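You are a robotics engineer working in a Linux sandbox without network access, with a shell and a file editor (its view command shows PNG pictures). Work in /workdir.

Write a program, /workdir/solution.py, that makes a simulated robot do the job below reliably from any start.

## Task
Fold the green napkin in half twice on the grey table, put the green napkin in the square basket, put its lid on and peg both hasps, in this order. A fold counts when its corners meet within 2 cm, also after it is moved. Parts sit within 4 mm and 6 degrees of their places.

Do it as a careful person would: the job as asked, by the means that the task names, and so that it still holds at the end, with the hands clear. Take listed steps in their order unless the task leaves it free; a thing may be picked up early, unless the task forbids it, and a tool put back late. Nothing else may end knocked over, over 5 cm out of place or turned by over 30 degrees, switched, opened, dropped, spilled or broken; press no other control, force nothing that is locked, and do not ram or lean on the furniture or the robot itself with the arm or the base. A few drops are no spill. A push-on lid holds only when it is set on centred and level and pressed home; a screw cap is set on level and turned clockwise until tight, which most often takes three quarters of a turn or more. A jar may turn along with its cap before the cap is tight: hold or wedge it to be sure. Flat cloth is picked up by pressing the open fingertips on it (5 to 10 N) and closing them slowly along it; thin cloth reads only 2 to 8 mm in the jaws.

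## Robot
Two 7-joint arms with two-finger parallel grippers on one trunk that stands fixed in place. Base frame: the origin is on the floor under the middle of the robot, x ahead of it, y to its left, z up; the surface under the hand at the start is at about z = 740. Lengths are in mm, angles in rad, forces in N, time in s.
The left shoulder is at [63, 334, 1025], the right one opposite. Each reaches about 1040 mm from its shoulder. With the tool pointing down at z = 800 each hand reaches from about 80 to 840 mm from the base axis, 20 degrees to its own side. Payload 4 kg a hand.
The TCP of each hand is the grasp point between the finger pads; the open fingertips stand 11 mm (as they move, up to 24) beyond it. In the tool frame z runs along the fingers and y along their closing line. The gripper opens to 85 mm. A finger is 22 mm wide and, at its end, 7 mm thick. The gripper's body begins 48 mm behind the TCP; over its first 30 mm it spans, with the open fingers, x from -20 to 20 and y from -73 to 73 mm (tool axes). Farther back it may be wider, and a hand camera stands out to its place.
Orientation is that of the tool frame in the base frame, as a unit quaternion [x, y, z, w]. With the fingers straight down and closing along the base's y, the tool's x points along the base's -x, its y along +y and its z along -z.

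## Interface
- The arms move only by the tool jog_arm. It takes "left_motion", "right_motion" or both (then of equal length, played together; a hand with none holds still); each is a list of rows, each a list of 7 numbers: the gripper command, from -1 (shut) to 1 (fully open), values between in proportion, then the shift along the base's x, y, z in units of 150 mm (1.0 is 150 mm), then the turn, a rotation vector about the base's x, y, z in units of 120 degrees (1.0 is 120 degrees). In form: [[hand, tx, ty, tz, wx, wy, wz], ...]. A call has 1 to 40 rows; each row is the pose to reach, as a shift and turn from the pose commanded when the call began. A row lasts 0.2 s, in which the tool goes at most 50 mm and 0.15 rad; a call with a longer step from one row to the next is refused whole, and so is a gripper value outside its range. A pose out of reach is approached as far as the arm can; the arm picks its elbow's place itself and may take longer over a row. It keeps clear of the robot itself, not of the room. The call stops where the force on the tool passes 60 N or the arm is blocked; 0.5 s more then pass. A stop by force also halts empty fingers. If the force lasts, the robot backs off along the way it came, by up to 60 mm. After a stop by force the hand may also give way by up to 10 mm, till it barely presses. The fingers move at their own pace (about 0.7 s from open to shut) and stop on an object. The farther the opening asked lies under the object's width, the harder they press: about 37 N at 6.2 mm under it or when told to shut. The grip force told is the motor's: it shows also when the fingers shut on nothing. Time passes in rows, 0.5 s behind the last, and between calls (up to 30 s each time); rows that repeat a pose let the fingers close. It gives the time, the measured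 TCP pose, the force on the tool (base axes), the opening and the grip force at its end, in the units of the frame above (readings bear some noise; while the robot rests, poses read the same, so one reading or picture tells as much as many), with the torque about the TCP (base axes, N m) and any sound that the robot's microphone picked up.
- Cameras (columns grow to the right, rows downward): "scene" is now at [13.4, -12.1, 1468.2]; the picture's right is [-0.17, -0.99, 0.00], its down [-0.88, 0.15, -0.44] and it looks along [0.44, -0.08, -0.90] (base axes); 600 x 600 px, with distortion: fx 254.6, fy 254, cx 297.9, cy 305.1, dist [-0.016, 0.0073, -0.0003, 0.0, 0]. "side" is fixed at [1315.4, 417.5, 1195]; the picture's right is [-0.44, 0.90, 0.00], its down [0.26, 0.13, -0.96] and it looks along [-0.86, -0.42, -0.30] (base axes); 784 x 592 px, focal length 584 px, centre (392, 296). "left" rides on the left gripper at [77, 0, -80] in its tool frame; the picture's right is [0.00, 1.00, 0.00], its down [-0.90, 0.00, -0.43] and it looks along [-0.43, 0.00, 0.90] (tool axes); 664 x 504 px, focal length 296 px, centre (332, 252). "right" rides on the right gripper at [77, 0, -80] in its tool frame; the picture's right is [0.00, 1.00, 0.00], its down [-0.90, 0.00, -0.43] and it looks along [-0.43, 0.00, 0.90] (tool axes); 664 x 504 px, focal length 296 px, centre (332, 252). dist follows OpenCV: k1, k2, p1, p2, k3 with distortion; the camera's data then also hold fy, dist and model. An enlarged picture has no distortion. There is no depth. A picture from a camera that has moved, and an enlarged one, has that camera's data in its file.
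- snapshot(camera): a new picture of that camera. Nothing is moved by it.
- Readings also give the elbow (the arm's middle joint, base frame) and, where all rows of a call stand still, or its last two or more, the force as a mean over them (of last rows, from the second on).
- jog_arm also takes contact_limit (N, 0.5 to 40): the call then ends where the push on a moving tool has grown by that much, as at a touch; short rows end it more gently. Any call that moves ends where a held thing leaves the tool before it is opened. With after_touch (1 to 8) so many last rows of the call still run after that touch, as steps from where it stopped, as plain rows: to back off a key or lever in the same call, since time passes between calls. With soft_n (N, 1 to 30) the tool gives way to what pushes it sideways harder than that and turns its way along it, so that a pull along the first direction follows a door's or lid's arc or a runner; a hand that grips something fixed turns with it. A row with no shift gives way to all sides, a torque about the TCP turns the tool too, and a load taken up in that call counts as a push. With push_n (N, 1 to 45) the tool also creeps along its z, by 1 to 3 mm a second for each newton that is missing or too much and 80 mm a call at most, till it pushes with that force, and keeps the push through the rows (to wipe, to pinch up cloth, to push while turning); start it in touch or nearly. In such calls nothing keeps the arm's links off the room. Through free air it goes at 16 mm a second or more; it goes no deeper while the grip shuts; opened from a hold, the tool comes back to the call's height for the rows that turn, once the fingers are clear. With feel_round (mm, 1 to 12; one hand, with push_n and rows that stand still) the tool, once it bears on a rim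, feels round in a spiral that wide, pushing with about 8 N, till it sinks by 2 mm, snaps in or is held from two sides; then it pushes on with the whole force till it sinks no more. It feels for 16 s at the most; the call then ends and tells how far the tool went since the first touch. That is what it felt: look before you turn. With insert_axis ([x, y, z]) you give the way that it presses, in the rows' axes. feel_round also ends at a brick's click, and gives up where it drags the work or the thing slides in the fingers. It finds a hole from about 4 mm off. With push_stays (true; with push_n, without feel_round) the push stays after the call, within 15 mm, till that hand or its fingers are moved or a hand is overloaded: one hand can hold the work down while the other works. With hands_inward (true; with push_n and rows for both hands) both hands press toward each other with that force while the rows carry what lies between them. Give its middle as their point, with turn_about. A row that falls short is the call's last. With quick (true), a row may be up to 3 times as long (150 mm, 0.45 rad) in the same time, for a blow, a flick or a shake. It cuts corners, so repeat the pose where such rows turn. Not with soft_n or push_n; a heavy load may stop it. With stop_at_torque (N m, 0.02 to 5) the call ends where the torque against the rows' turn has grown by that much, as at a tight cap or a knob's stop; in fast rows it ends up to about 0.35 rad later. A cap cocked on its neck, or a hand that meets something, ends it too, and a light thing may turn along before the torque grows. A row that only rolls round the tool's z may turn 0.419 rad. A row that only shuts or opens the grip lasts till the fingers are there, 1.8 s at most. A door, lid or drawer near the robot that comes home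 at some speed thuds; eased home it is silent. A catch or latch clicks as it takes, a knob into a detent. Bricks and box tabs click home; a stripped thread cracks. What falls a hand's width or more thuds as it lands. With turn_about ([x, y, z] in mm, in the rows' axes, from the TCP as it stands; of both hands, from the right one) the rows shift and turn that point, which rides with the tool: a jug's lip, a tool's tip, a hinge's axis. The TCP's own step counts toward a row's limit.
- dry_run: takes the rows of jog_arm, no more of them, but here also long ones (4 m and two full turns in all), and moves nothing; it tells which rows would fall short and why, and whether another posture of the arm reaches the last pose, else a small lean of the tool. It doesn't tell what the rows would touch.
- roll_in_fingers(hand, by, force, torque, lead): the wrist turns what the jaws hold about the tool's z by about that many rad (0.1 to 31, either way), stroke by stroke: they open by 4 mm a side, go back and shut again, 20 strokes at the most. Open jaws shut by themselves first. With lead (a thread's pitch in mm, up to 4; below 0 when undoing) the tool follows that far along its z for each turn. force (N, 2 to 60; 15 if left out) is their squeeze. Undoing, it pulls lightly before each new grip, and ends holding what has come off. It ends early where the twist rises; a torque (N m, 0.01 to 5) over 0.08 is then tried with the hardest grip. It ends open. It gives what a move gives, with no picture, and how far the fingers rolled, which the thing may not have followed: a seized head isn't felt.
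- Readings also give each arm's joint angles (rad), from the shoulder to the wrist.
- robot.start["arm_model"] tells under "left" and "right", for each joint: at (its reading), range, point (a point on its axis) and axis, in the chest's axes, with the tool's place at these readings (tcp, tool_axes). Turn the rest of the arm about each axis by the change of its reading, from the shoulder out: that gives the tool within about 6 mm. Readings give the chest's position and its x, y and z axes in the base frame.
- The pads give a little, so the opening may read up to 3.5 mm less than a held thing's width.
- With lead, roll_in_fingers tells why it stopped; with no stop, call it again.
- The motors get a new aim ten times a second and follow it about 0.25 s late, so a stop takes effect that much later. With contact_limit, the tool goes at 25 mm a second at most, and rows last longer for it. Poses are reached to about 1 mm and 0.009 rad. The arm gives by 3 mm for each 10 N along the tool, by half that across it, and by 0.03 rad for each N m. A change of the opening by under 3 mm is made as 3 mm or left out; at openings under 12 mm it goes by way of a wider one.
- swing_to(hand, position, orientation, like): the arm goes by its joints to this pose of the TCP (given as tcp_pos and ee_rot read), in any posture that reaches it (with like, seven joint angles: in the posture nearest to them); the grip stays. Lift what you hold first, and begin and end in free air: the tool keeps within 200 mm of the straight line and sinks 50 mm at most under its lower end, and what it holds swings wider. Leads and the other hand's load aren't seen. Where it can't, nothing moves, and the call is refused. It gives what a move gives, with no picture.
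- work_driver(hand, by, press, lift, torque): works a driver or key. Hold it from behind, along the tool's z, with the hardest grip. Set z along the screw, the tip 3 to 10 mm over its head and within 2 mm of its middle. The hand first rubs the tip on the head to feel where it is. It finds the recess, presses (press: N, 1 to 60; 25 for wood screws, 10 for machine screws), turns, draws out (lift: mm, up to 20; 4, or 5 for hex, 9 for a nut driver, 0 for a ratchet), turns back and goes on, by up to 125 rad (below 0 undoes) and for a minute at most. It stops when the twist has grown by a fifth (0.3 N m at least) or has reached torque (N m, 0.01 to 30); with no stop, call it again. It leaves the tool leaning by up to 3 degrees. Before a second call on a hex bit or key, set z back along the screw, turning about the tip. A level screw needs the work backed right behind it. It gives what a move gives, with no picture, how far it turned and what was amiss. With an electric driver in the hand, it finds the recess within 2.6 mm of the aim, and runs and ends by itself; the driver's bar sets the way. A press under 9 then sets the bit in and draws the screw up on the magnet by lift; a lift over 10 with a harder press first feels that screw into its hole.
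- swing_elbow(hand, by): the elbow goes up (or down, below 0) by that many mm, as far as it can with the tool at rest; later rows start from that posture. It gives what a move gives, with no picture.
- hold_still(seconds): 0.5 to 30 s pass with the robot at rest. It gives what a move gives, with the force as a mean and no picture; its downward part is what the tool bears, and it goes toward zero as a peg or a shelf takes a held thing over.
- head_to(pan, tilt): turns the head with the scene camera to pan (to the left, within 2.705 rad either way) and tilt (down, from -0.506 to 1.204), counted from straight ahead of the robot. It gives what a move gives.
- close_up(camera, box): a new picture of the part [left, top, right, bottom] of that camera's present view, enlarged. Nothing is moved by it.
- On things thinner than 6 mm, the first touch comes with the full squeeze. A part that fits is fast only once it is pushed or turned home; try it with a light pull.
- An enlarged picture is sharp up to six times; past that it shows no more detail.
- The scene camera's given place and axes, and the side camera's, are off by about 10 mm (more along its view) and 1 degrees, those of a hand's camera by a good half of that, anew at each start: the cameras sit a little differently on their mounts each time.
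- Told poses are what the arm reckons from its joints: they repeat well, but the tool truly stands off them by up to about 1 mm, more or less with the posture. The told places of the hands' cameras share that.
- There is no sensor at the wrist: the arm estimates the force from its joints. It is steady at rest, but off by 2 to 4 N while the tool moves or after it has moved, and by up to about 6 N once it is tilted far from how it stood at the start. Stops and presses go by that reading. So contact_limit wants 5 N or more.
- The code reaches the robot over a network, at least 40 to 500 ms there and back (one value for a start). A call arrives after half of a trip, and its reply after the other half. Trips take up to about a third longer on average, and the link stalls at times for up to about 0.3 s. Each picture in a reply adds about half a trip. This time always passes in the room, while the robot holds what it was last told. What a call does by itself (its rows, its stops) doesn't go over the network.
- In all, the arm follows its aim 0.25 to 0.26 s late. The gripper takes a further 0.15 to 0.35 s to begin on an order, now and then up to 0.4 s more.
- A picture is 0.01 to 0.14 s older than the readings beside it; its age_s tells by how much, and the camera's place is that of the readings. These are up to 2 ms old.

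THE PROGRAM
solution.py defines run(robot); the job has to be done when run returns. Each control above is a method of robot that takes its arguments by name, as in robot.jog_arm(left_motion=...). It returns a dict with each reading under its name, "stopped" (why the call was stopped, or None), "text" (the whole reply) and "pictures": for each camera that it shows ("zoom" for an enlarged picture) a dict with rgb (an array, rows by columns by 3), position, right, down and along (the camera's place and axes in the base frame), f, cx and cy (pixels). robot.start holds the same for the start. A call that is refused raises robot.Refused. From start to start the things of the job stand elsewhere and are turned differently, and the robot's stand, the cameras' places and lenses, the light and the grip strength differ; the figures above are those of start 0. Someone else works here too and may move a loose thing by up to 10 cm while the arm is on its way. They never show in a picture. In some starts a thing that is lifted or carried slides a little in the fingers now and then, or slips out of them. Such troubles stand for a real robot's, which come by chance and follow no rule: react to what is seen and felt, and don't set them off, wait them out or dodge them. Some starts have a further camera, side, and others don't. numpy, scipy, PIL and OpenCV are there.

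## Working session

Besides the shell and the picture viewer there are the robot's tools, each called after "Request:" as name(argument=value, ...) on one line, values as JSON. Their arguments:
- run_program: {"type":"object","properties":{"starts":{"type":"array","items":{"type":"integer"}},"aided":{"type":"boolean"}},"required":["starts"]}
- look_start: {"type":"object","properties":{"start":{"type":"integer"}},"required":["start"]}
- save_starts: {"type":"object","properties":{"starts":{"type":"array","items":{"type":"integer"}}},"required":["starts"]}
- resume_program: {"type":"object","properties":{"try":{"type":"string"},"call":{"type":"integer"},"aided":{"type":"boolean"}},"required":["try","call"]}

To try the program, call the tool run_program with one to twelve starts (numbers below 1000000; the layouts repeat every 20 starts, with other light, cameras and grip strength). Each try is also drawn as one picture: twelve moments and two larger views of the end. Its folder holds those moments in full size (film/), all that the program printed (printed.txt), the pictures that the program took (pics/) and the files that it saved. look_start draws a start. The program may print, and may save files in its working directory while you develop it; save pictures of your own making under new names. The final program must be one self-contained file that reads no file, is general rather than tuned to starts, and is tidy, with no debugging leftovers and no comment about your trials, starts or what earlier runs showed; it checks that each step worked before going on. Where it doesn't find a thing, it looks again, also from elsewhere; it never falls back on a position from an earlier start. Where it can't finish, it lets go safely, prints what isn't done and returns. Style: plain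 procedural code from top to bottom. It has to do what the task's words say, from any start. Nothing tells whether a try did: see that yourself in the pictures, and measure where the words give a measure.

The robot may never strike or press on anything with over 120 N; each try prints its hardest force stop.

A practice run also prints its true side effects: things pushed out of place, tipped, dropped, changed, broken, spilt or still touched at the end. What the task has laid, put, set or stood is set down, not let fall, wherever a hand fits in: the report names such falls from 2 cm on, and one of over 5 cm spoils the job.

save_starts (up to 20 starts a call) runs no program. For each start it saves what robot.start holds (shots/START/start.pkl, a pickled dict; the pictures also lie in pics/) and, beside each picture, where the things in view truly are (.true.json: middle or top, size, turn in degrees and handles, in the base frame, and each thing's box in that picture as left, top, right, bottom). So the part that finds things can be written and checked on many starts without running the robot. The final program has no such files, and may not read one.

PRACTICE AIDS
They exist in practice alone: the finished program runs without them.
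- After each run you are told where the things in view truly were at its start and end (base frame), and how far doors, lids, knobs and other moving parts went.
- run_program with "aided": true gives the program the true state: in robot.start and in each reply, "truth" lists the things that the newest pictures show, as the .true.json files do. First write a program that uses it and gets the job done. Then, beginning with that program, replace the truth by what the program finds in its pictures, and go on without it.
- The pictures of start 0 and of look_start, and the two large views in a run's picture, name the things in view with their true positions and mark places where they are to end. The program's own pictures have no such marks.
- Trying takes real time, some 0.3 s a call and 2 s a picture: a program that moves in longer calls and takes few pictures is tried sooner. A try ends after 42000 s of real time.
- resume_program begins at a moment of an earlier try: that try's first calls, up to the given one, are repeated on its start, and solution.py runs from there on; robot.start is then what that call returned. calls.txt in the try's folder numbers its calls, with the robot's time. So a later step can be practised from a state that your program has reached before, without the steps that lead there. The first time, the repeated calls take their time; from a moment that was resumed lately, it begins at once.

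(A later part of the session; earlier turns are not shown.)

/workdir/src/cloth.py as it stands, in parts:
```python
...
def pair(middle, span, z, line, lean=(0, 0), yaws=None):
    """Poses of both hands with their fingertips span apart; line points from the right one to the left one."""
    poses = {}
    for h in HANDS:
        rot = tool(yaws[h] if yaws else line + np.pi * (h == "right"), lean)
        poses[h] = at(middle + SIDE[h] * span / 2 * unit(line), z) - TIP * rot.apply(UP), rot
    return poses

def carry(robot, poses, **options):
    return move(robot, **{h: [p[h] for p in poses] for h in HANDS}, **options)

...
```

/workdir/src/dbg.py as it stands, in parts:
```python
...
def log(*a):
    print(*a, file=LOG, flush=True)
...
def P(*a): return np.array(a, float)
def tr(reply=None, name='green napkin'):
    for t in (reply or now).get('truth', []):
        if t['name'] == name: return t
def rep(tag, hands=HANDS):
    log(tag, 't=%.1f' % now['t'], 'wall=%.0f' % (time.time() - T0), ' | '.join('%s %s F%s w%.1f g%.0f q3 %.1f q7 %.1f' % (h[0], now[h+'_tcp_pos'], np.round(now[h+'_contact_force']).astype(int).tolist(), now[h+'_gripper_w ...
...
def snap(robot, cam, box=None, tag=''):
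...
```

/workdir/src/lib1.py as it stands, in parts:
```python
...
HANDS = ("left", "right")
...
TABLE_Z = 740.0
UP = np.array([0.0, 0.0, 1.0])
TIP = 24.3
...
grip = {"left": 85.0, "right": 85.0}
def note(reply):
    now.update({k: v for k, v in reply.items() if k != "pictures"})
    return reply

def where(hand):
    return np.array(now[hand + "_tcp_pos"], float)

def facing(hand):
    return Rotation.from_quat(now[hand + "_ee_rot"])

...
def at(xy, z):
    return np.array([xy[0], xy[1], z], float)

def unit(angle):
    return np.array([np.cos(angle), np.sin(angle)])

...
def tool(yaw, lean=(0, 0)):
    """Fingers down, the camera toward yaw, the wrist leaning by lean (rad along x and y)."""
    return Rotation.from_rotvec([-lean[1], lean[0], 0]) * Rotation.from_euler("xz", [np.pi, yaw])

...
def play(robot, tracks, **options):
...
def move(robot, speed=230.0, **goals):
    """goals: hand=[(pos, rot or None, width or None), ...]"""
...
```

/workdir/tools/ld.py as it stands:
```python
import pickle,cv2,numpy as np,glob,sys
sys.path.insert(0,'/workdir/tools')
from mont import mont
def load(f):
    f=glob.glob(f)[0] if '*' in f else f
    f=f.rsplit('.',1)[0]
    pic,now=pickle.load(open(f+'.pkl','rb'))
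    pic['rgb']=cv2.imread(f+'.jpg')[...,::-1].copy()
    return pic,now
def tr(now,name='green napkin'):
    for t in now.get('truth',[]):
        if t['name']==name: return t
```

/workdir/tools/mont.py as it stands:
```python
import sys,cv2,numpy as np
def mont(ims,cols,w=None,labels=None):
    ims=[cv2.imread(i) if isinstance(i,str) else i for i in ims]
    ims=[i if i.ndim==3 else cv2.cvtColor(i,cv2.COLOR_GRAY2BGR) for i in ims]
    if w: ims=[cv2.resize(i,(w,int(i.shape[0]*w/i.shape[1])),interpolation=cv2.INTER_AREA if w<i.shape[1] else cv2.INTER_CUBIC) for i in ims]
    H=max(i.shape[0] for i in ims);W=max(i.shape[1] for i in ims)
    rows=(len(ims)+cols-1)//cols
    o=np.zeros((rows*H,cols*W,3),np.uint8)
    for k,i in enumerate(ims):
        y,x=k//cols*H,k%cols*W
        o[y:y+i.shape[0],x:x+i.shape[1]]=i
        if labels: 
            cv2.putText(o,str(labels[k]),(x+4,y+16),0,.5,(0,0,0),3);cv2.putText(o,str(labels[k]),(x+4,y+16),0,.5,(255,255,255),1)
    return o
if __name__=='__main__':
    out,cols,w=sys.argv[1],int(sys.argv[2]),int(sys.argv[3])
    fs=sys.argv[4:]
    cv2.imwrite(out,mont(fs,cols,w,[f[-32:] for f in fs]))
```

Request:
resume_program(try="007_start0", call=71, aided=true)

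```text
start 0: the program ran to its end; ended at 284 s after 110 calls; force stops 0; side effects: none; picture: runs/008_start0/film.png
truly, at the start (base frame, mm): green napkin middle [549.0, -29.0, 759.0], its own corners [[519.0, -17.0, 741.0], [460.0, -105.0, 741.0], [591.0, -159.0, 741.0], [664.0, 84.0, 741.0]], 33% lying open; grey table top [635.0, -140.0, 740.0], turned -90.0 degrees; square basket top [550.0, -334.0, 745.0], turned -77.0 degrees; plaited basket middle [550.0, -334.0, 770.0], turned -77.0 degrees; plaited lid middle [472.0, 316.0, 759.0], turned -21.0 degrees; basket peg middle [317.0, -258.0, 760.0], turned -106.0 degrees; basket peg middle [328.0, -425.0, 760.0], turned -88.0 degrees; folded blue t-shirt middle [481.0, -605.0, 771.0], turned -89.0 degrees; folded blue t-shirt middle [480.0, -613.0, 750.0], turned -91.0 degrees
truly, at the end (base frame, mm): green napkin middle [538.0, 8.0, 745.0], its own corners [[668.0, 59.0, 741.0], [651.0, -66.0, 741.0], [595.0, -154.0, 741.0], [646.0, 113.0, 741.0]], 45% lying open; grey table top [635.0, -140.0, 740.0], turned -90.0 degrees; square basket top [550.0, -334.0, 745.0], turned -77.0 degrees; plaited basket middle [550.0, -334.0, 770.0], turned -77.0 degrees; plaited lid middle [473.0, 355.0, 759.0], turned -90.0 degrees; basket peg middle [317.0, -258.0, 760.0], turned -106.0 degrees; basket peg middle [328.0, -425.0, 760.0], turned -88.0 degrees; folded blue t-shirt middle [481.0, -605.0, 771.0], turned -89.0 degrees; folded blue t-shirt middle [480.0, -613.0, 750.0], turned -91.0 degrees
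```

```bash
cd /workdir; cut -c1-150 runs/008_start0/log.txt | grep -v "^opened"; python3 - <<'E'
import sys,glob,re
sys.path.insert(0,'tools')
from ld import *
ims=[];labs=[]
for f in sorted(glob.glob(f'runs/008_start0/p*.jpg')):
    if re.search('_up|after',f):
        im=cv2.imread(f)[130:430,112:552]
        ims.append(im); labs.append(f[16:-4])
cv2.imwrite('v/a.png',mont(ims,6,320,labs))
E
```

```text
    p01_left_start [[559, 196, 742], [549, -158, 741], [547, -159, 741], [557, 196, 741]] 0.51 745.0
PINCH (9, 45, 4, 16) t=137.0 wall=1042 l [538.7, 18.1, 765.9] F[-1, -2, 10] w2.3 g5 q3 -0.1 q7 -0.7
    p02_left_shut0 [[583, 169, 741], [568, -135, 741], [561, -145, 741], [580, 171, 741]] 0.48 759.0
   moved [[24, -27, -1], [19, 23, 0], [14, 14, 0], [23, -25, 0]]
SHORT left [7.5  0.01] [537.  19. 800.] [0.511, 0.867, -0.124, 1.381, 0.126, 0.894, -0.668]
lifted t=137.9 wall=1057 l [534.2, 20.2, 793.2] F[-1, -4, -1] w2.3 g4 q3 -0.1 q7 -0.7
    p03_left_up0 [[584, 166, 741], [570, -130, 741], [561, -145, 741], [580, 171, 741]] 0.48 786.0
    p04_left_after0 [[577, 182, 742], [558, -152, 741], [554, -158, 741], [573, 187, 741]] 0.51 753.0
PINCH (20, 45, 0, 16) t=149.5 wall=1199 l [554.2, 20.4, 765.8] F[-2, -6, 20] w2.8 g6 q3 -0.1 q7 -0.6
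    p05_left_shut1 [[595, 162, 742], [571, -138, 741], [559, -156, 741], [582, 181, 741]] 0.5 761.0
   moved [[18, -20, 0], [13, 14, 0], [5, 2, 0], [9, -6, 0]]
SHORT left [1.471e+01 1.000e-02] [550.  26. 800.] [0.492, 0.881, -0.11, 1.372, 0.113, 0.887, -0.632]
lifted t=150.8 wall=1218 l [545.0, 30.7, 786.9] F[1, -3, 0] w2.1 g37 q3 -0.1 q7 -0.6
    p06_left_up1 [[590, 170, 742], [577, -119, 741], [560, -153, 741], [576, 189, 741]] 0.5 781.0
SHORT left [7.24 0.01] [550.  26. 860.] [0.494, 0.796, -0.115, 1.306, 0.096, 1.038, -0.618]
    p07_left_after1 [[589, 173, 742], [575, -124, 741], [559, -155, 741], [576, 191, 741]] 0.51 761.0
PINCH (5, 45, 4, 16) t=164.3 wall=1350 l [560.5, 11.1, 766.0] F[0, -2, 4] w1.6 g37 q3 -0.1 q7 -0.6
    p08_left_shut2 [[602, 160, 741], [588, -100, 741], [564, -152, 741], [588, 179, 741]] 0.48 765.0
   moved [[13, -13, -1], [13, 24, 0], [5, 3, 0], [12, -12, 0]]
lifted t=165.1 wall=1360 l [556.7, 9.6, 797.5] F[0, -5, 0] w1.6 g36 q3 -0.1 q7 -0.6
    p09_left_up2 [[607, 146, 741], [590, -103, 741], [564, -153, 741], [588, 179, 741]] 0.49 786.0
    p10_left_after2 [[606, 150, 741], [584, -115, 741], [559, -160, 741], [587, 182, 741]] 0.49 767.0
PINCH (20, 45, 4, 16) t=178.7 wall=1529 l [573.3, 35.6, 765.7] F[-2, -2, 20] w4.4 g7 q3 -0.1 q7 -0.6
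    p11_left_shut3 [[626, 119, 741], [596, -117, 741], [559, -162, 741], [600, 166, 741]] 0.48 773.0
   moved [[20, -31, 0], [12, -2, 0], [0, -2, 0], [13, -16, 0]]
SHORT left [1.582e+01 1.000e-02] [568.  36. 800.] [0.482, 0.908, -0.086, 1.318, 0.089, 0.915, -0.588]
lifted t=180.1 wall=1552 l [563.0, 36.8, 785.0] F[0, -4, 0] w2.1 g37 q3 -0.1 q7 -0.6
    p12_left_up3 [[620, 114, 741], [597, -110, 741], [559, -162, 741], [598, 169, 741]] 0.48 782.0
SHORT left [6.09 0.01] [568.  36. 767.] [0.48, 0.937, -0.084, 1.299, 0.087, 0.899, -0.583]
    p13_left_after3 [[617, 142, 741], [598, -115, 741], [559, -162, 741], [593, 182, 741]] 0.49 768.0
PINCH (35, 45, 0, 16) t=193.7 wall=1731 l [583.0, 5.9, 765.5] F[-4, -2, 36] w2.1 g37 q3 -0.1 q7 -0.6
    p14_left_shut4 [[634, 112, 741], [611, -84, 741], [577, -150, 741], [616, 154, 741]] 0.47 778.0
   moved [[17, -30, 0], [13, 31, 0], [18, 12, 0], [23, -28, 0]]
SHORT left [2.939e+01 2.000e-02] [576.  12. 800.] [0.513, 0.955, -0.073, 1.257, 0.077, 0.927, -0.595]
lifted t=194.7 wall=1754 l [568.3, 17.7, 772.2] F[0, -3, 1] w2.1 g36 q3 -0.1 q7 -0.6
    p15_left_up4 [[621, 125, 741], [607, -67, 741], [578, -139, 741], [602, 165, 741]] 0.46 781.0
SHORT left [1.081e+01 1.000e-02] [576.  12. 860.] [0.517, 0.86, -0.073, 1.173, 0.066, 1.105, -0.588]
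    p16_left_after4 [[623, 136, 741], [608, -98, 741], [570, -157, 741], [600, 174, 741]] 0.48 774.0
PINCH (9, 70, 6, 16) t=209.2 wall=1960 l [587.5, 25.4, 766.0] F[1, -1, 8] w5.3 g5 q3 -0.1 q7 -0.6
    p17_left_shut5 [[638, 93, 741], [628, -70, 741], [598, -134, 741], [621, 138, 741]] 0.45 788.0
   moved [[15, -43, 0], [20, 28, 0], [28, 23, 0], [21, -36, 0]]
SHORT left [7.24 0.01] [584.  25. 800.] [0.499, 0.941, -0.063, 1.204, 0.066, 0.995, -0.569]
lifted t=210.5 wall=1980 l [581.6, 24.0, 793.3] F[0, -4, -1] w2.1 g37 q3 -0.1 q7 -0.6
    p18_left_up5 [[640, 77, 741], [627, -67, 741], [598, -133, 741], [625, 132, 741]] 0.45 800.0
    p19_left_after5 [[634, 112, 741], [618, -97, 741], [585, -151, 741], [611, 159, 741]] 0.48 783.0
PINCH (9, 45, 0, 30) t=223.7 wall=2138 l [585.2, -6.1, 765.7] F[-1, -2, 9] w2.8 g7 q3 -0.1 q7 -0.6
    p20_left_shut6 [[641, 97, 741], [624, -76, 741], [599, -139, 741], [621, 144, 741]] 0.45 789.0
   moved [[7, -15, 0], [6, 21, 0], [14, 12, 0], [10, -15, 0]]
SHORT left [8.58 0.  ] [582.  -5. 800.] [0.545, 0.97, -0.054, 1.14, 0.052, 1.031, -0.6]
lifted t=224.5 wall=2156 l [578.8, -4.3, 792.1] F[0, -2, -1] w2.8 g7 q3 -0.1 q7 -0.6
    p21_left_up6 [[642, 87, 741], [623, -62, 741], [602, -135, 741], [623, 133, 741]] 0.44 815.0
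    p22_left_after6 [[636, 116, 741], [619, -101, 741], [586, -159, 741], [613, 159, 741]] 0.47 785.0
PINCH (20, 70, 0, 16) t=233.9 wall=2258 l [603.3, 24.3, 765.9] F[1, -2, 19] w1.6 g37 q3 -0.0 q7 -0.5
    p23_left_shut7 [[653, 67, 744], [637, -79, 741], [593, -153, 741], [637, 116, 741]] 0.45 780.0
   moved [[17, -49, 3], [18, 22, 0], [7, 6, 0], [24, -43, 0]]
SHORT left [16.97  0.02] [598.  26. 800.] [0.494, 0.969, -0.047, 1.173, 0.047, 0.998, -0.541]
lifted t=234.7 wall=2268 l [591.5, 27.3, 784.2] F[0, -3, 0] w1.6 g37 q3 -0.0 q7 -0.5
    p24_left_up7 [[646, 63, 741], [635, -72, 741], [593, -153, 741], [635, 118, 741]] 0.44 792.0
    p25_left_after7 [[648, 96, 741], [636, -82, 741], [592, -154, 741], [631, 130, 741]] 0.45 775.0
PINCH (9, 85, 0, 16) t=247.8 wall=2404 l [613.3, -1.9, 765.6] F[2, -2, 9] w2.8 g4 q3 -0.0 q7 -0.6
    p26_left_shut8 [[662, 45, 746], [637, -44, 741], [592, -154, 741], [654, 80, 741]] 0.41 778.0
   moved [[14, -51, 5], [1, 38, 0], [0, 0, 0], [23, -50, 0]]
SHORT left [6.56 0.  ] [611.  -2. 800.] [0.527, 1.023, -0.037, 1.014, 0.033, 1.101, -0.56]
lifted t=249.4 wall=2420 l [608.1, -2.6, 794.0] F[0, -3, 1] w2.3 g4 q3 -0.0 q7 -0.6
    p27_left_up8 [[661, 35, 741], [634, -28, 741], [592, -154, 741], [654, 80, 741]] 0.41 787.0
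    p28_left_after8 [[656, 76, 741], [640, -73, 741], [591, -156, 741], [640, 117, 741]] 0.44 772.0
PINCH (9, 45, 0, 6) t=258.8 wall=2509 l [627.7, 0.8, 765.1] F[-1, -3, 11] w0.0 g30 q3 -0.0 q7 -0.5
    p29_left_shut9 [[663, 47, 741], [650, -50, 741], [592, -156, 741], [643, 113, 741]] 0.44 771.0
   moved [[7, -29, 0], [10, 23, 0], [1, 0, 0], [3, -4, 0]]
SHORT left [8.04 0.01] [626.   2. 800.] [0.517, 1.051, -0.026, 0.956, 0.031, 1.133, -0.541]
lifted t=259.6 wall=2519 l [622.8, 3.1, 792.6] F[-1, -2, -1] w0.0 g30 q3 -0.0 q7 -0.5
    p30_left_up9 [[663, 51, 741], [649, -52, 741], [592, -156, 741], [643, 113, 741]] 0.44 771.0
    p31_left_after9 [[663, 65, 742], [648, -74, 741], [592, -156, 741], [643, 114, 741]] 0.45 768.0
PINCH (3, 45, 0, 16) t=268.8 wall=2592 l [621.4, -24.9, 765.3] F[-1, -3, 3] w1.6 g29 q3 -0.0 q7 -0.6
    p32_left_shut10 [[663, 65, 743], [643, -55, 745], [595, -153, 741], [643, 114, 741]] 0.43 772.0
   moved [[0, 0, 1], [-5, 19, 4], [3, 3, 0], [0, 0, 0]]
lifted t=269.8 wall=2602 l [620.2, -22.8, 796.5] F[1, -4, 0] w1.6 g29 q3 -0.0 q7 -0.6
    p33_left_up10 [[663, 65, 742], [641, -40, 745], [595, -153, 741], [643, 114, 741]] 0.43 782.0
    p34_left_after10 [[663, 65, 742], [651, -64, 741], [595, -153, 741], [643, 114, 741]] 0.45 770.0
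PINCH (9, 45, 0, 16) t=278.4 wall=2690 l [623.9, 13.1, 765.5] F[0, -1, 8] w2.1 g37 q3 -0.0 q7 -0.5
    p35_left_shut11 [[667, 39, 741], [656, -40, 741], [595, -153, 741], [653, 87, 741]] 0.43 775.0
   moved [[4, -26, -1], [5, 24, 0], [0, 0, 0], [10, -27, 0]]
SHORT left [7.57 0.  ] [622.  12. 800.] [0.51, 1.031, -0.016, 0.997, 0.019, 1.11, -0.524]
lifted t=279.4 wall=2704 l [619.8, 11.7, 792.8] F[0, -3, -1] w1.6 g37 q3 -0.0 q7 -0.5
    p36_left_up11 [[662, 20, 743], [652, -24, 741], [595, -153, 741], [653, 90, 741]] 0.41 797.0
    p37_left_after11 [[668, 59, 741], [651, -66, 741], [595, -154, 741], [646, 113, 741]] 0.45 768.0
```

View /workdir/v/a.png

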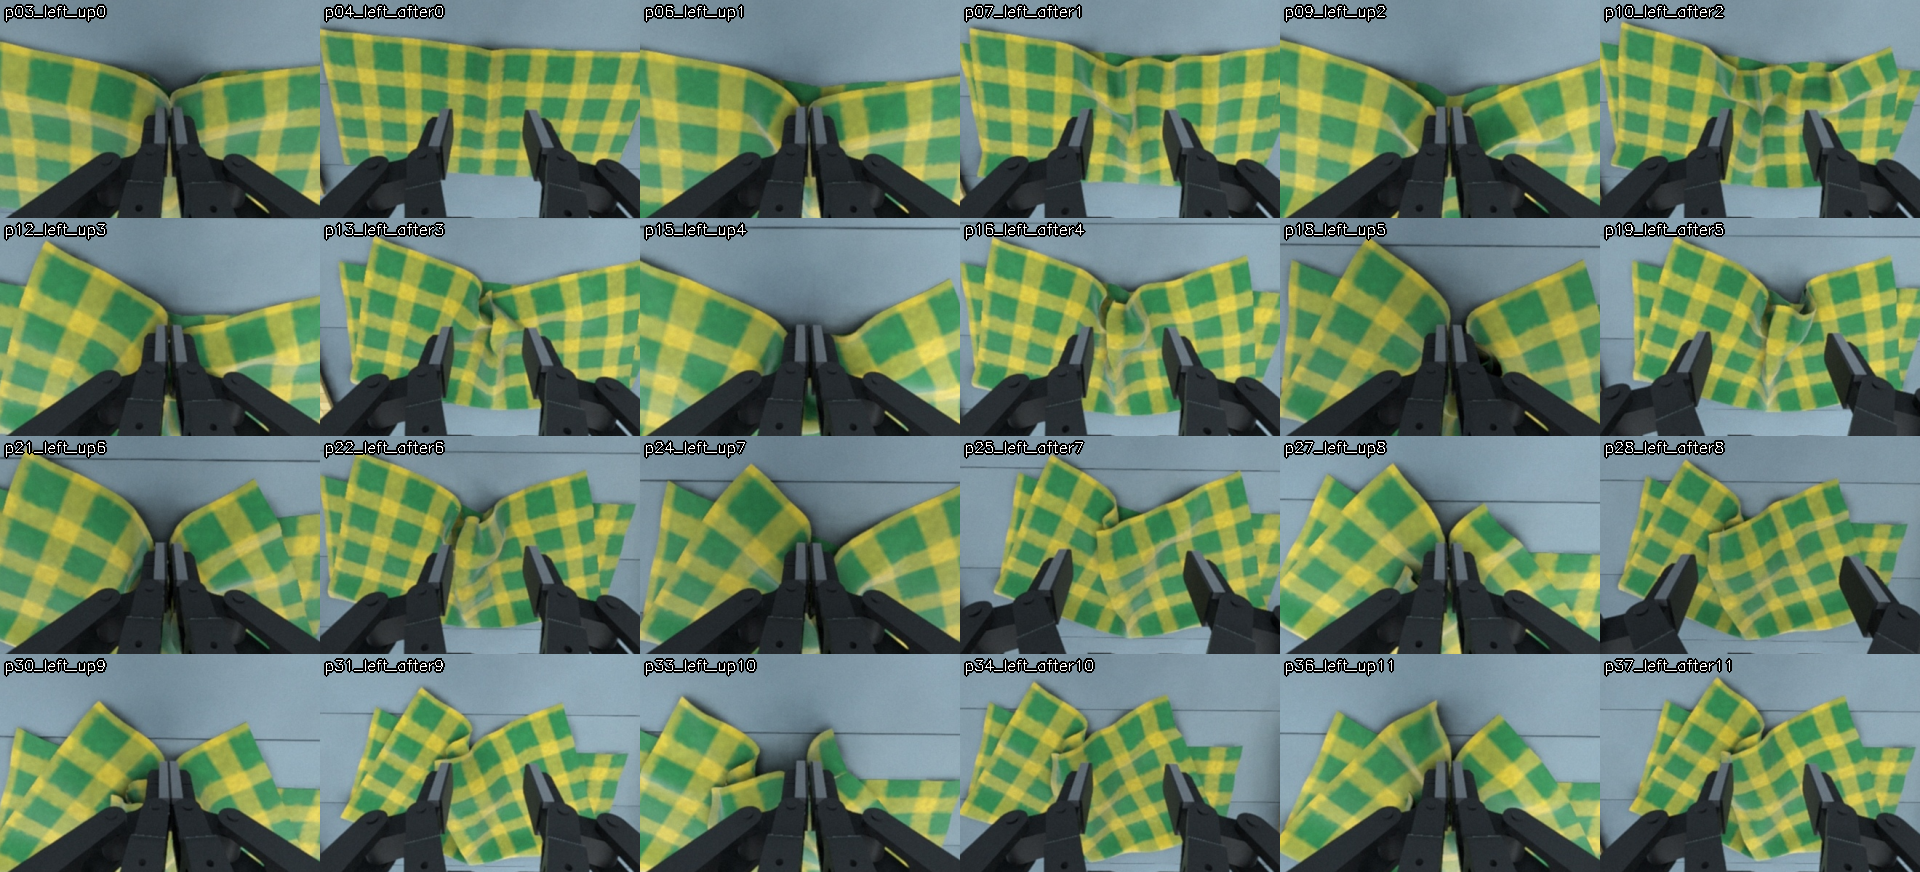

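```bash
cd /workdir; cat > src/exp7.py <<'E'
def corners_log(tag):
    t = tr()
    c = np.array(t['own_corners']); d = np.linalg.norm(c[:, None] - c, axis=2)
    log('##', tag, c.astype(int).tolist(), 'open', t['lies_open'], 'top', t['top_z'], 'dist', np.sort(d[np.triu_indices(4, 1)]).round().astype(int).tolist())
def run(robot):
    note(robot.start)
    grip.update(left=50, right=50)
    W, force, step, inset, dy, speed = PARAMS
    log(PARAMS)
    c = P(466.6, 21.7 + dy); yaw = -0.0307
    spots = {'left': (c + (89 - inset) * unit(yaw), yaw), 'right': (c - (89 - 18) * unit(yaw), yaw + np.pi)}
    move(robot, left=[(at(c + (90, 130), 950), tool(0))], right=[(at(c + (-90, -130), 950), tool(0.8))])
    reach = TIP - 57.15 + np.sqrt(57.15 ** 2 - (W / 2 - 5) ** 2)
    move(robot, **{h: [(at(p, 830), tool(a), W), (at(p, TABLE_Z + reach + 4),)] for h, (p, a) in spots.items()})
    ws = [W] * 2 + (list(np.arange(W - step, 12, -step)) if step else []) + [0]
    play(robot, {h: [(where(h), facing(h), w) for w in ws] for h in HANDS}, push_n=force); rep('PINCH')
    snap(robot, 'left', tag='shut'); corners_log('shut')
    move(robot, **{h: [(at(spots[h][0], 815),)] for h in HANDS}); rep('lifted')
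    snap(robot, 'left', tag='up')
    span = 178 - inset - 18; middle = (spots['left'][0] + spots['right'][0]) / 2
    end, way, line = P(480, -60), P(0, -1), 0
    carry(robot, [pair(middle, span, 950, yaw), pair(end - 260 * way, span + 1, 940, line)]); rep('hanging')
    note(robot.hold_still(seconds=0.5)); snap(robot, 'left', tag='hang'); corners_log('hang')
    if min(p[2] for p in tr()['own_corners']) < 750: return
    carry(robot, [pair(end - back * way, span, z, line) for back, z in ((260, 922), (160, 890), (25, 765), (0, 748))], speed=speed); rep('laid')
    snap(robot, 'left', tag='laid'); corners_log('laid')
    move(robot, speed=100, **{h: [(None, None, 24), (None,), (where(h) + at(45 * way, 2),), (where(h) + at(55 * way, 60),)] for h in HANDS})
    move(robot, left=[(P(470, 20, 960),)], right=[(P(380, -200, 960),)])
    snap(robot, 'left', tag='end'); corners_log('end')
E
mk(){ (cat src/lib1.py src/dbg.py src/cloth.py; echo "PARAMS = $1"; cat src/exp7.py) > solution.py; }; declare -f mk > tools/mk7.sh; mk "(45, 9, 4, 18, 0, 200)"
```

```text
(no output)
```

Request:
resume_program(try="007_start0", call=71, aided=true)

```text
start 0: the program ran to its end; ended at 148 s after 9 calls; force stops 0; side effects: picnic napkin is still touched; picture: runs/009_start0/film.png
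truly, at the start (base frame, mm): green napkin middle [549.0, -29.0, 759.0], its own corners [[519.0, -17.0, 741.0], [460.0, -105.0, 741.0], [591.0, -159.0, 741.0], [664.0, 84.0, 741.0]], 33% lying open; grey table top [635.0, -140.0, 740.0], turned -90.0 degrees; square basket top [550.0, -334.0, 745.0], turned -77.0 degrees; plaited basket middle [550.0, -334.0, 770.0], turned -77.0 degrees; plaited lid middle [472.0, 316.0, 759.0], turned -21.0 degrees; basket peg middle [317.0, -258.0, 760.0], turned -106.0 degrees; basket peg middle [328.0, -425.0, 760.0], turned -88.0 degrees; folded blue t-shirt middle [481.0, -605.0, 771.0], turned -89.0 degrees; folded blue t-shirt middle [480.0, -613.0, 750.0], turned -91.0 degrees
truly, at the end (base frame, mm): green napkin middle [449.0, 200.0, 845.0], its own corners [[563.0, 203.0, 781.0], [561.0, 199.0, 779.0], [519.0, 191.0, 741.0], [374.0, 176.0, 741.0]], 11% lying open; grey table top [635.0, -140.0, 740.0], turned -90.0 degrees; plaited basket middle [550.0, -334.0, 770.0], turned -77.0 degrees; plaited lid middle [473.0, 355.0, 759.0], turned -90.0 degrees; basket peg middle [317.0, -258.0, 760.0], turned -106.0 degrees; basket peg middle [328.0, -425.0, 760.0], turned -88.0 degrees
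```

```bash
cd /workdir; . tools/mk7.sh; mk "(60, 9, 4, 24, 0, 200)"
```

```text
(no output)
```

Request:
resume_program(try="007_start0", call=71, aided=true)

```text
start 0: the program ran to its end; ended at 154 s after 14 calls; force stops 0; side effects: none; picture: runs/010_start0/film.png
truly, at the start (base frame, mm): green napkin middle [549.0, -29.0, 759.0], its own corners [[519.0, -17.0, 741.0], [460.0, -105.0, 741.0], [591.0, -159.0, 741.0], [664.0, 84.0, 741.0]], 33% lying open; grey table top [635.0, -140.0, 740.0], turned -90.0 degrees; square basket top [550.0, -334.0, 745.0], turned -77.0 degrees; plaited basket middle [550.0, -334.0, 770.0], turned -77.0 degrees; plaited lid middle [472.0, 316.0, 759.0], turned -21.0 degrees; basket peg middle [317.0, -258.0, 760.0], turned -106.0 degrees; basket peg middle [328.0, -425.0, 760.0], turned -88.0 degrees; folded blue t-shirt middle [481.0, -605.0, 771.0], turned -89.0 degrees; folded blue t-shirt middle [480.0, -613.0, 750.0], turned -91.0 degrees
truly, at the end (base frame, mm): green napkin middle [487.0, -2.0, 743.0], its own corners [[573.0, 77.0, 744.0], [573.0, 67.0, 741.0], [568.0, 89.0, 741.0], [565.0, 91.0, 741.0]], 26% lying open; grey table top [635.0, -140.0, 740.0], turned -90.0 degrees; square basket top [550.0, -334.0, 745.0], turned -77.0 degrees; plaited basket middle [550.0, -334.0, 770.0], turned -77.0 degrees; plaited lid middle [473.0, 355.0, 759.0], turned -90.0 degrees; basket peg middle [317.0, -258.0, 760.0], turned -106.0 degrees; basket peg middle [328.0, -425.0, 760.0], turned -88.0 degrees
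```

```bash
cd /workdir; . tools/mk7.sh; mk "(36, 9, 3, 24, 0, 200)"
```

```text
(no output)
```

Request:
resume_program(try="007_start0", call=71, aided=true)

```text
start 0: the program ran to its end; ended at 148 s after 14 calls; force stops 0; side effects: none; picture: runs/011_start0/film.png
truly, at the start (base frame, mm): green napkin middle [549.0, -29.0, 759.0], its own corners [[519.0, -17.0, 741.0], [460.0, -105.0, 741.0], [591.0, -159.0, 741.0], [664.0, 84.0, 741.0]], 33% lying open; grey table top [635.0, -140.0, 740.0], turned -90.0 degrees; square basket top [550.0, -334.0, 745.0], turned -77.0 degrees; plaited basket middle [550.0, -334.0, 770.0], turned -77.0 degrees; plaited lid middle [472.0, 316.0, 759.0], turned -21.0 degrees; basket peg middle [317.0, -258.0, 760.0], turned -106.0 degrees; basket peg middle [328.0, -425.0, 760.0], turned -88.0 degrees; folded blue t-shirt middle [481.0, -605.0, 771.0], turned -89.0 degrees; folded blue t-shirt middle [480.0, -613.0, 750.0], turned -91.0 degrees
truly, at the end (base frame, mm): green napkin middle [486.0, -29.0, 745.0], its own corners [[575.0, 66.0, 742.0], [572.0, 10.0, 741.0], [554.0, 57.0, 741.0], [570.0, 70.0, 741.0]], 27% lying open; grey table top [635.0, -140.0, 740.0], turned -90.0 degrees; square basket top [550.0, -334.0, 745.0], turned -77.0 degrees; plaited basket middle [550.0, -334.0, 770.0], turned -77.0 degrees; plaited lid middle [473.0, 355.0, 759.0], turned -90.0 degrees; basket peg middle [317.0, -258.0, 760.0], turned -106.0 degrees; basket peg middle [328.0, -425.0, 760.0], turned -88.0 degrees
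```

```bash
cd /workdir; for d in runs/009* runs/01[01]*; do echo $d; grep -v "^    p" $d/log.txt | cut -c1-200; done
```

```text
runs/009_start0
(45, 9, 4, 18, 0, 200)
PINCH t=142.2 wall=193 l [538.5, 19.2, 766.0] F[0, -3, 9] w3.7 g5 q3 -0.1 q7 -0.6 | r [397.5, 24.9, 765.6] F[1, 0, 9] w3.7 g6 q3 -0.5 q7 1.9
## shut [[562, 173, 742], [545, -138, 741], [536, -150, 741], [555, 186, 741]] open 0.47 top 759.0 dist [15, 15, 311, 324, 324, 337]
SHORT left [6.7  0.01] [538.  20. 815.] [0.522, 0.848, -0.093, 1.358, 0.082, 0.939, -0.604]
lifted t=143.8 wall=225 l [535.9, 20.6, 808.6] F[0, -3, 0] w2.1 g36 q3 -0.1 q7 -0.6 | r [393.4, 23.5, 809.5] F[-1, 1, -1] w2.1 g37 q3 -0.5 q7 1.9
hanging t=146.8 wall=271 l [552.3, 198.7, 963.7] F[0, -3, 0] w2.1 g37 q3 -0.5 q7 -0.5 | r [409.5, 199.5, 965.0] F[-1, 0, -2] w2.1 g36 q3 -0.6 q7 2.0
## hang [[563, 203, 781], [561, 200, 779], [519, 191, 741], [374, 176, 741]] open 0.11 top 957.0 dist [4, 57, 61, 146, 192, 195]
runs/010_start0
(60, 9, 4, 24, 0, 200)
PINCH t=141.6 wall=170 l [532.5, 18.6, 766.0] F[1, -5, 10] w2.3 g37 q3 -0.1 q7 -0.6 | r [396.9, 26.3, 765.6] F[0, -1, 9] w5.3 g5 q3 -0.4 q7 1.9
## shut [[557, 174, 741], [544, -134, 741], [542, -136, 741], [555, 175, 741]] open 0.45 top 765.0 dist [2, 3, 308, 309, 310, 311]
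SHORT left [7.06 0.01] [532.  20. 815.] [0.529, 0.836, -0.091, 1.388, 0.084, 0.92, -0.613]
SHORT right [7.1  0.01] [396.  24. 815.] [0.503, 0.766, -0.499, 1.677, 0.476, 0.822, 1.897]
lifted t=143.2 wall=201 l [529.9, 21.9, 808.5] F[-1, -5, 0] w2.3 g36 q3 -0.1 q7 -0.6 | r [393.4, 22.1, 808.5] F[-1, -1, -1] w2.1 g37 q3 -0.5 q7 1.9
hanging t=145.5 wall=239 l [548.1, 199.3, 964.2] F[0, -3, 0] w2.3 g36 q3 -0.6 q7 -0.5 | r [412.1, 199.7, 964.0] F[1, 0, -1] w2.1 g36 q3 -0.6 q7 2.0
## hang [[573, 204, 784], [573, 179, 783], [573, 183, 778], [569, 184, 781]] open 0.08 top 958.0 dist [5, 6, 7, 21, 22, 25]
laid t=149.2 wall=294 l [548.4, -60.0, 772.4] F[-1, -4, 0] w2.3 g37 q3 -0.4 q7 -0.9 | r [412.8, -60.1, 772.8] F[0, 1, 1] w2.1 g36 q3 -0.5 q7 2.0
## laid [[571, 99, 742], [574, 69, 741], [569, 90, 741], [570, 98, 741]] open 0.24 top 769.0 dist [2, 8, 9, 22, 29, 30]
## end [[573, 77, 744], [573, 67, 741], [568, 89, 741], [565, 91, 741]] open 0.26 top 761.0 dist [4, 10, 13, 16, 23, 25]
runs/011_start0
(36, 9, 3, 24, 0, 200)
PINCH t=136.3 wall=101 l [532.3, 19.3, 766.0] F[-2, -1, 9] w2.3 g37 q3 -0.1 q7 -0.6 | r [396.8, 25.2, 766.0] F[0, -2, 9] w8.5 g33 q3 -0.5 q7 1.9
## shut [[565, 176, 741], [555, -138, 741], [554, -141, 741], [563, 177, 741]] open 0.47 top 759.0 dist [2, 3, 314, 315, 317, 318]
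SHORT left [6.87 0.01] [532.  20. 815.] [0.529, 0.836, -0.093, 1.386, 0.084, 0.922, -0.613]
lifted t=137.4 wall=117 l [529.5, 21.1, 808.6] F[0, -3, -1] w2.3 g36 q3 -0.1 q7 -0.6 | r [394.6, 22.6, 809.6] F[1, 0, -1] w2.1 g10 q3 -0.5 q7 1.9
hanging t=139.7 wall=152 l [548.7, 199.2, 965.9] F[-1, -3, 0] w2.3 g37 q3 -0.6 q7 -0.5 | r [411.8, 199.1, 965.4] F[3, 0, -1] w2.1 g9 q3 -0.6 q7 2.0
## hang [[573, 216, 794], [572, 168, 799], [564, 195, 780], [562, 195, 779]] open 0.09 top 956.0 dist [2, 27, 28, 34, 35, 48]
laid t=143.4 wall=219 l [547.4, -60.3, 770.6] F[0, -3, 0] w2.3 g37 q3 -0.5 q7 -0.9 | r [411.3, -59.2, 772.4] F[2, 1, 2] w2.1 g9 q3 -0.5 q7 2.0
## laid [[576, 96, 742], [574, 37, 741], [558, 86, 741], [571, 101, 741]] open 0.26 top 761.0 dist [7, 20, 21, 52, 59, 64]
## end [[575, 66, 742], [572, 10, 741], [554, 57, 741], [570, 70, 741]] open 0.27 top 773.0 dist [6, 21, 23, 50, 56, 60]
```

```bash
cd /workdir; ls runs/010_start0 runs/010_start0/film; python3 - <<'E'
import sys,glob,re
sys.path.insert(0,'tools')
from ld import *
ims=[];labs=[]
for d in ('009','010','011'):
  fs=sorted(glob.glob(f'runs/{d}_start0/p*.jpg'))
  for f in fs:
        im=cv2.imread(f)[60:480,82:582]
        ims.append(im); labs.append(d+f[16:-4])
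  while len(ims)%5: ims.append(im*0); labs.append('')
cv2.imwrite('v/a.png',mont(ims,5,380,labs))
E
```

```text
runs/010_start0:
calls.txt
film
film.png
log.txt
p01_left_shut.jpg
p01_left_shut.pkl
p02_left_up.jpg
p02_left_up.pkl
p03_left_hang.jpg
p03_left_hang.pkl
p04_left_laid.jpg
p04_left_laid.pkl
p05_left_end.jpg
p05_left_end.pkl
pics
printed.txt
solution.py

runs/010_start0/film:
00_123s.png
01_123s.png
02_131s.png
03_131s.png
04_131s.png
05_142s.png
06_142s.png
07_149s.png
08_149s.png
09_149s.png
10_154s.png
11_154s.png
```

View /workdir/v/a.png

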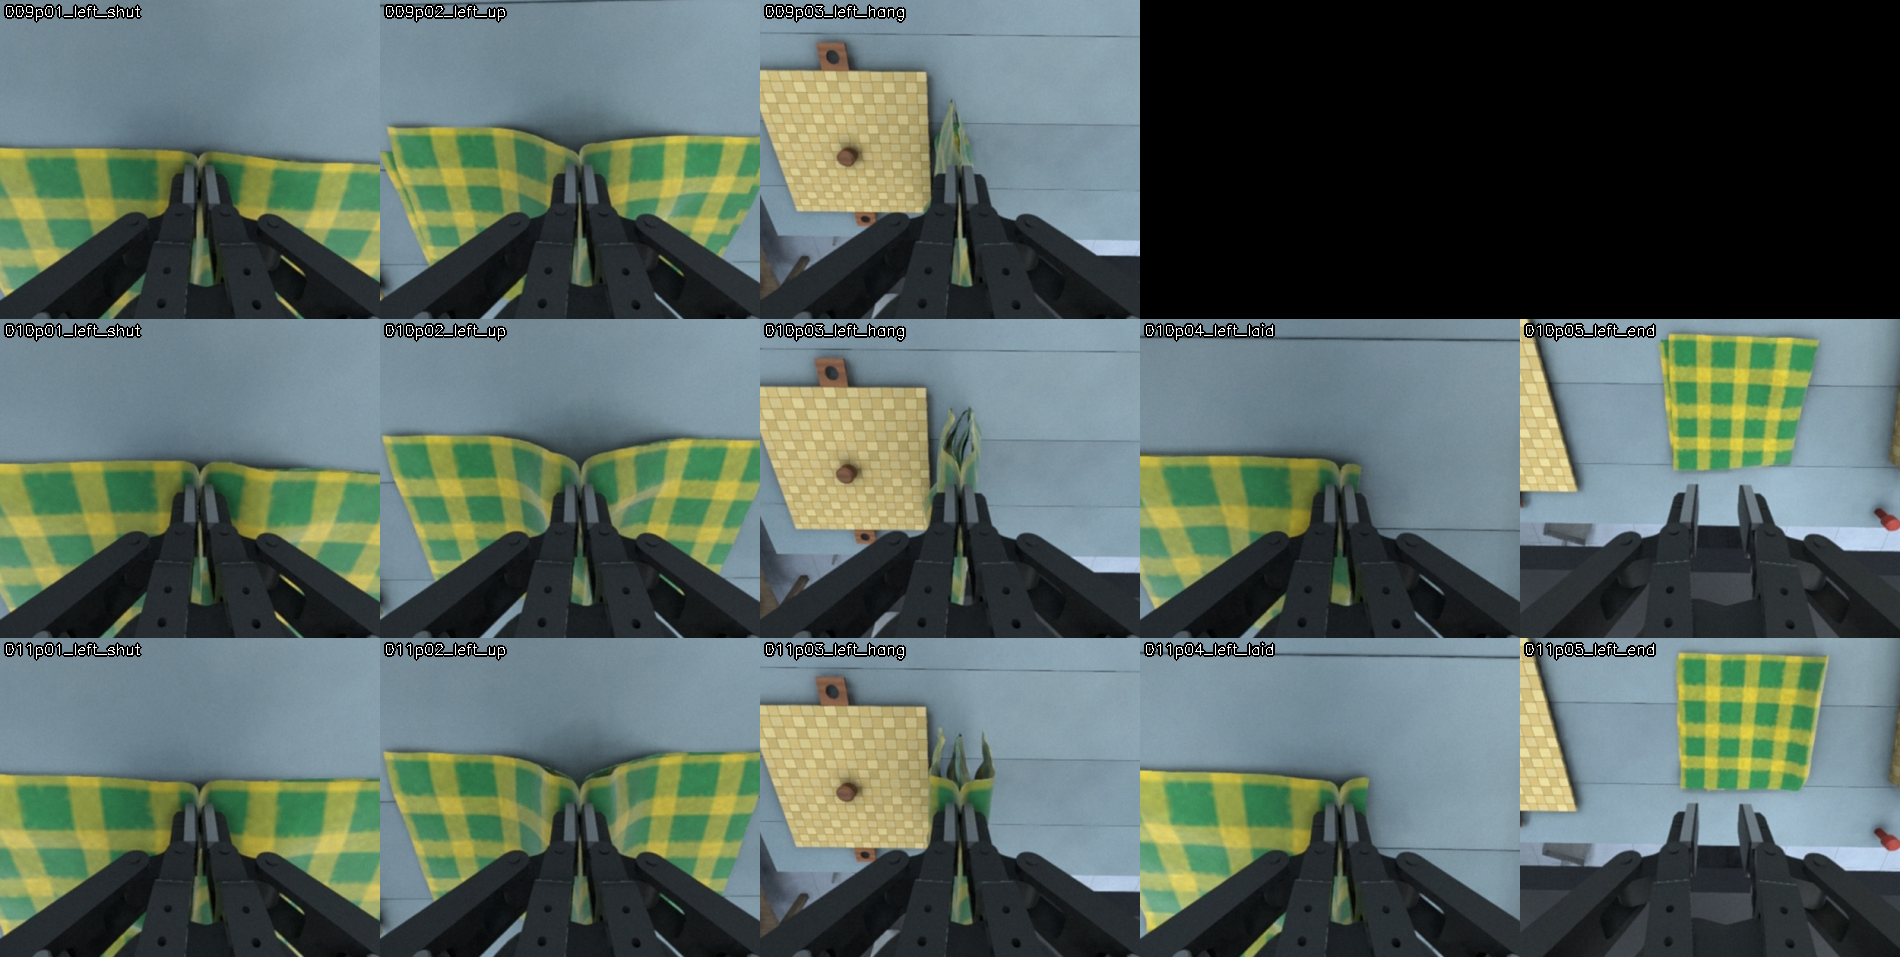

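View /workdir/runs/011_start0/film.png

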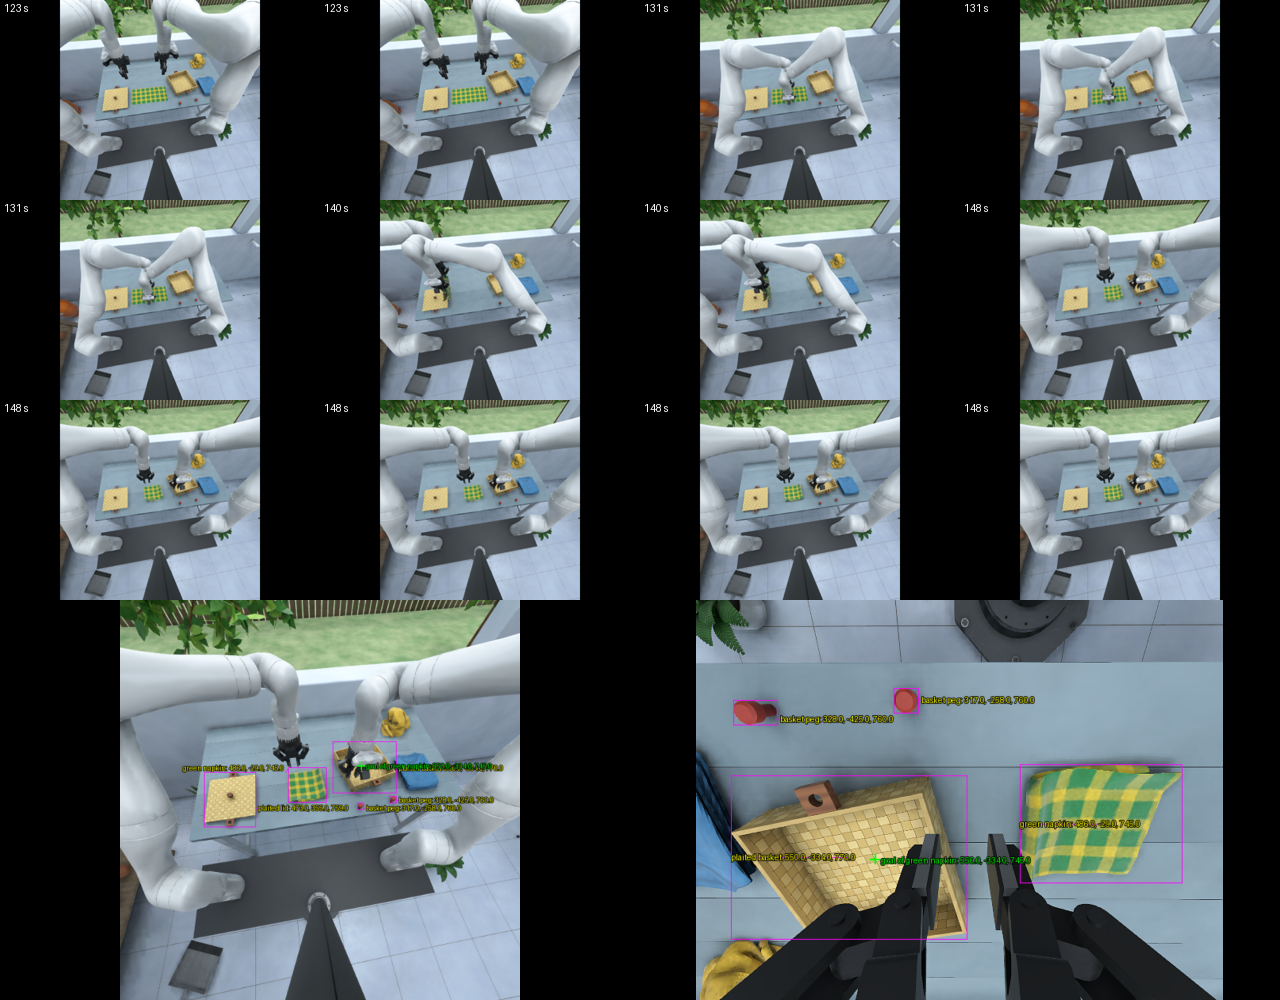

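```bash
cd /workdir; python3 - <<'E'
s=open('src/exp7.py').read()
s=s.replace("W, force, step, inset, dy, speed = PARAMS","W, force, step, inset, dy, speed, last = PARAMS")
s=s.replace("""    ws = [W] * 2 + (list(np.arange(W - step, 12, -step)) if step else []) + [0]
    play(robot, {h: [(where(h), facing(h), w) for w in ws] for h in HANDS}, push_n=force); rep('PINCH')
""","""    ws = [W] * 2 + (list(np.arange(W - step, 12, -step)) if step else []) + [last]
    play(robot, {h: [(where(h), facing(h), w) for w in ws] for h in HANDS}, push_n=force); rep('PINCH')
    play(robot, {h: [(where(h), facing(h), 0)] for h in HANDS}, push_n=force); rep('PINCH2')
""")
s=s.replace("""    if min(p[2] for p in tr()['own_corners']) < 750: return
""","""    if min(p[2] for p in tr()['own_corners']) < 750: return
    play(robot, {h: [(where(h) + z * UP, facing(h), 0) for z in (120, 120, 0, 120, 120, 0, 0)] for h in HANDS}, quick=True); rep('shaken')
    snap(robot, 'left', tag='shaken'); corners_log('shaken')
    play(robot, {h: [(where(h) + P(0, y, 30), facing(h), 0) for y in (-100, -100, 0, 0, -100, -100, 0, 0, 0, 0)] for h in HANDS}, quick=True); rep('swung')
    snap(robot, 'left', tag='swung'); corners_log('swung')
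""")
open('src/exp7.py','w').write(s)
E
. tools/mk7.sh; mk "(50, 9, 6, 18, 0, 200, 4.5)"
```

```text
(no output)
```

Request:
resume_program(try="007_start0", call=71, aided=true)

```text
start 0: the program ran to its end; ended at 147 s after 10 calls; force stops 0; side effects: picnic napkin is still touched; picture: runs/012_start0/film.png
truly, at the start (base frame, mm): green napkin middle [549.0, -29.0, 759.0], its own corners [[519.0, -17.0, 741.0], [460.0, -105.0, 741.0], [591.0, -159.0, 741.0], [664.0, 84.0, 741.0]], 33% lying open; grey table top [635.0, -140.0, 740.0], turned -90.0 degrees; square basket top [550.0, -334.0, 745.0], turned -77.0 degrees; plaited basket middle [550.0, -334.0, 770.0], turned -77.0 degrees; plaited lid middle [472.0, 316.0, 759.0], turned -21.0 degrees; basket peg middle [317.0, -258.0, 760.0], turned -106.0 degrees; basket peg middle [328.0, -425.0, 760.0], turned -88.0 degrees; folded blue t-shirt middle [481.0, -605.0, 771.0], turned -89.0 degrees; folded blue t-shirt middle [480.0, -613.0, 750.0], turned -91.0 degrees
truly, at the end (base frame, mm): green napkin middle [466.0, 199.0, 852.0], its own corners [[566.0, 210.0, 782.0], [562.0, 200.0, 780.0], [495.0, 167.0, 741.0], [470.0, 168.0, 741.0]], 9% lying open; grey table top [635.0, -140.0, 740.0], turned -90.0 degrees; plaited basket middle [550.0, -334.0, 770.0], turned -77.0 degrees; plaited lid middle [473.0, 355.0, 759.0], turned -90.0 degrees; basket peg middle [317.0, -258.0, 760.0], turned -106.0 degrees; basket peg middle [328.0, -425.0, 760.0], turned -88.0 degrees
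```

```bash
cd /workdir; . tools/mk7.sh; mk "(44, 9, 6, 24, 0, 200, 1)"
```

```text
(no output)
```

Request:
resume_program(try="007_start0", call=71, aided=true)

```text
start 0: the program ran to its end; ended at 167 s after 19 calls; force stops 0; side effects: none; picture: runs/013_start0/film.png
truly, at the start (base frame, mm): green napkin middle [549.0, -29.0, 759.0], its own corners [[519.0, -17.0, 741.0], [460.0, -105.0, 741.0], [591.0, -159.0, 741.0], [664.0, 84.0, 741.0]], 33% lying open; grey table top [635.0, -140.0, 740.0], turned -90.0 degrees; square basket top [550.0, -334.0, 745.0], turned -77.0 degrees; plaited basket middle [550.0, -334.0, 770.0], turned -77.0 degrees; plaited lid middle [472.0, 316.0, 759.0], turned -21.0 degrees; basket peg middle [317.0, -258.0, 760.0], turned -106.0 degrees; basket peg middle [328.0, -425.0, 760.0], turned -88.0 degrees; folded blue t-shirt middle [481.0, -605.0, 771.0], turned -89.0 degrees; folded blue t-shirt middle [480.0, -613.0, 750.0], turned -91.0 degrees
truly, at the end (base frame, mm): green napkin middle [483.0, -7.0, 744.0], its own corners [[566.0, 79.0, 743.0], [559.0, 70.0, 741.0], [543.0, 92.0, 741.0], [559.0, 94.0, 741.0]], 27% lying open; grey table top [635.0, -140.0, 740.0], turned -90.0 degrees; square basket top [550.0, -334.0, 745.0], turned -77.0 degrees; plaited basket middle [550.0, -334.0, 770.0], turned -77.0 degrees; plaited lid middle [473.0, 355.0, 759.0], turned -90.0 degrees; basket peg middle [317.0, -258.0, 760.0], turned -106.0 degrees; basket peg middle [328.0, -425.0, 760.0], turned -88.0 degrees
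```

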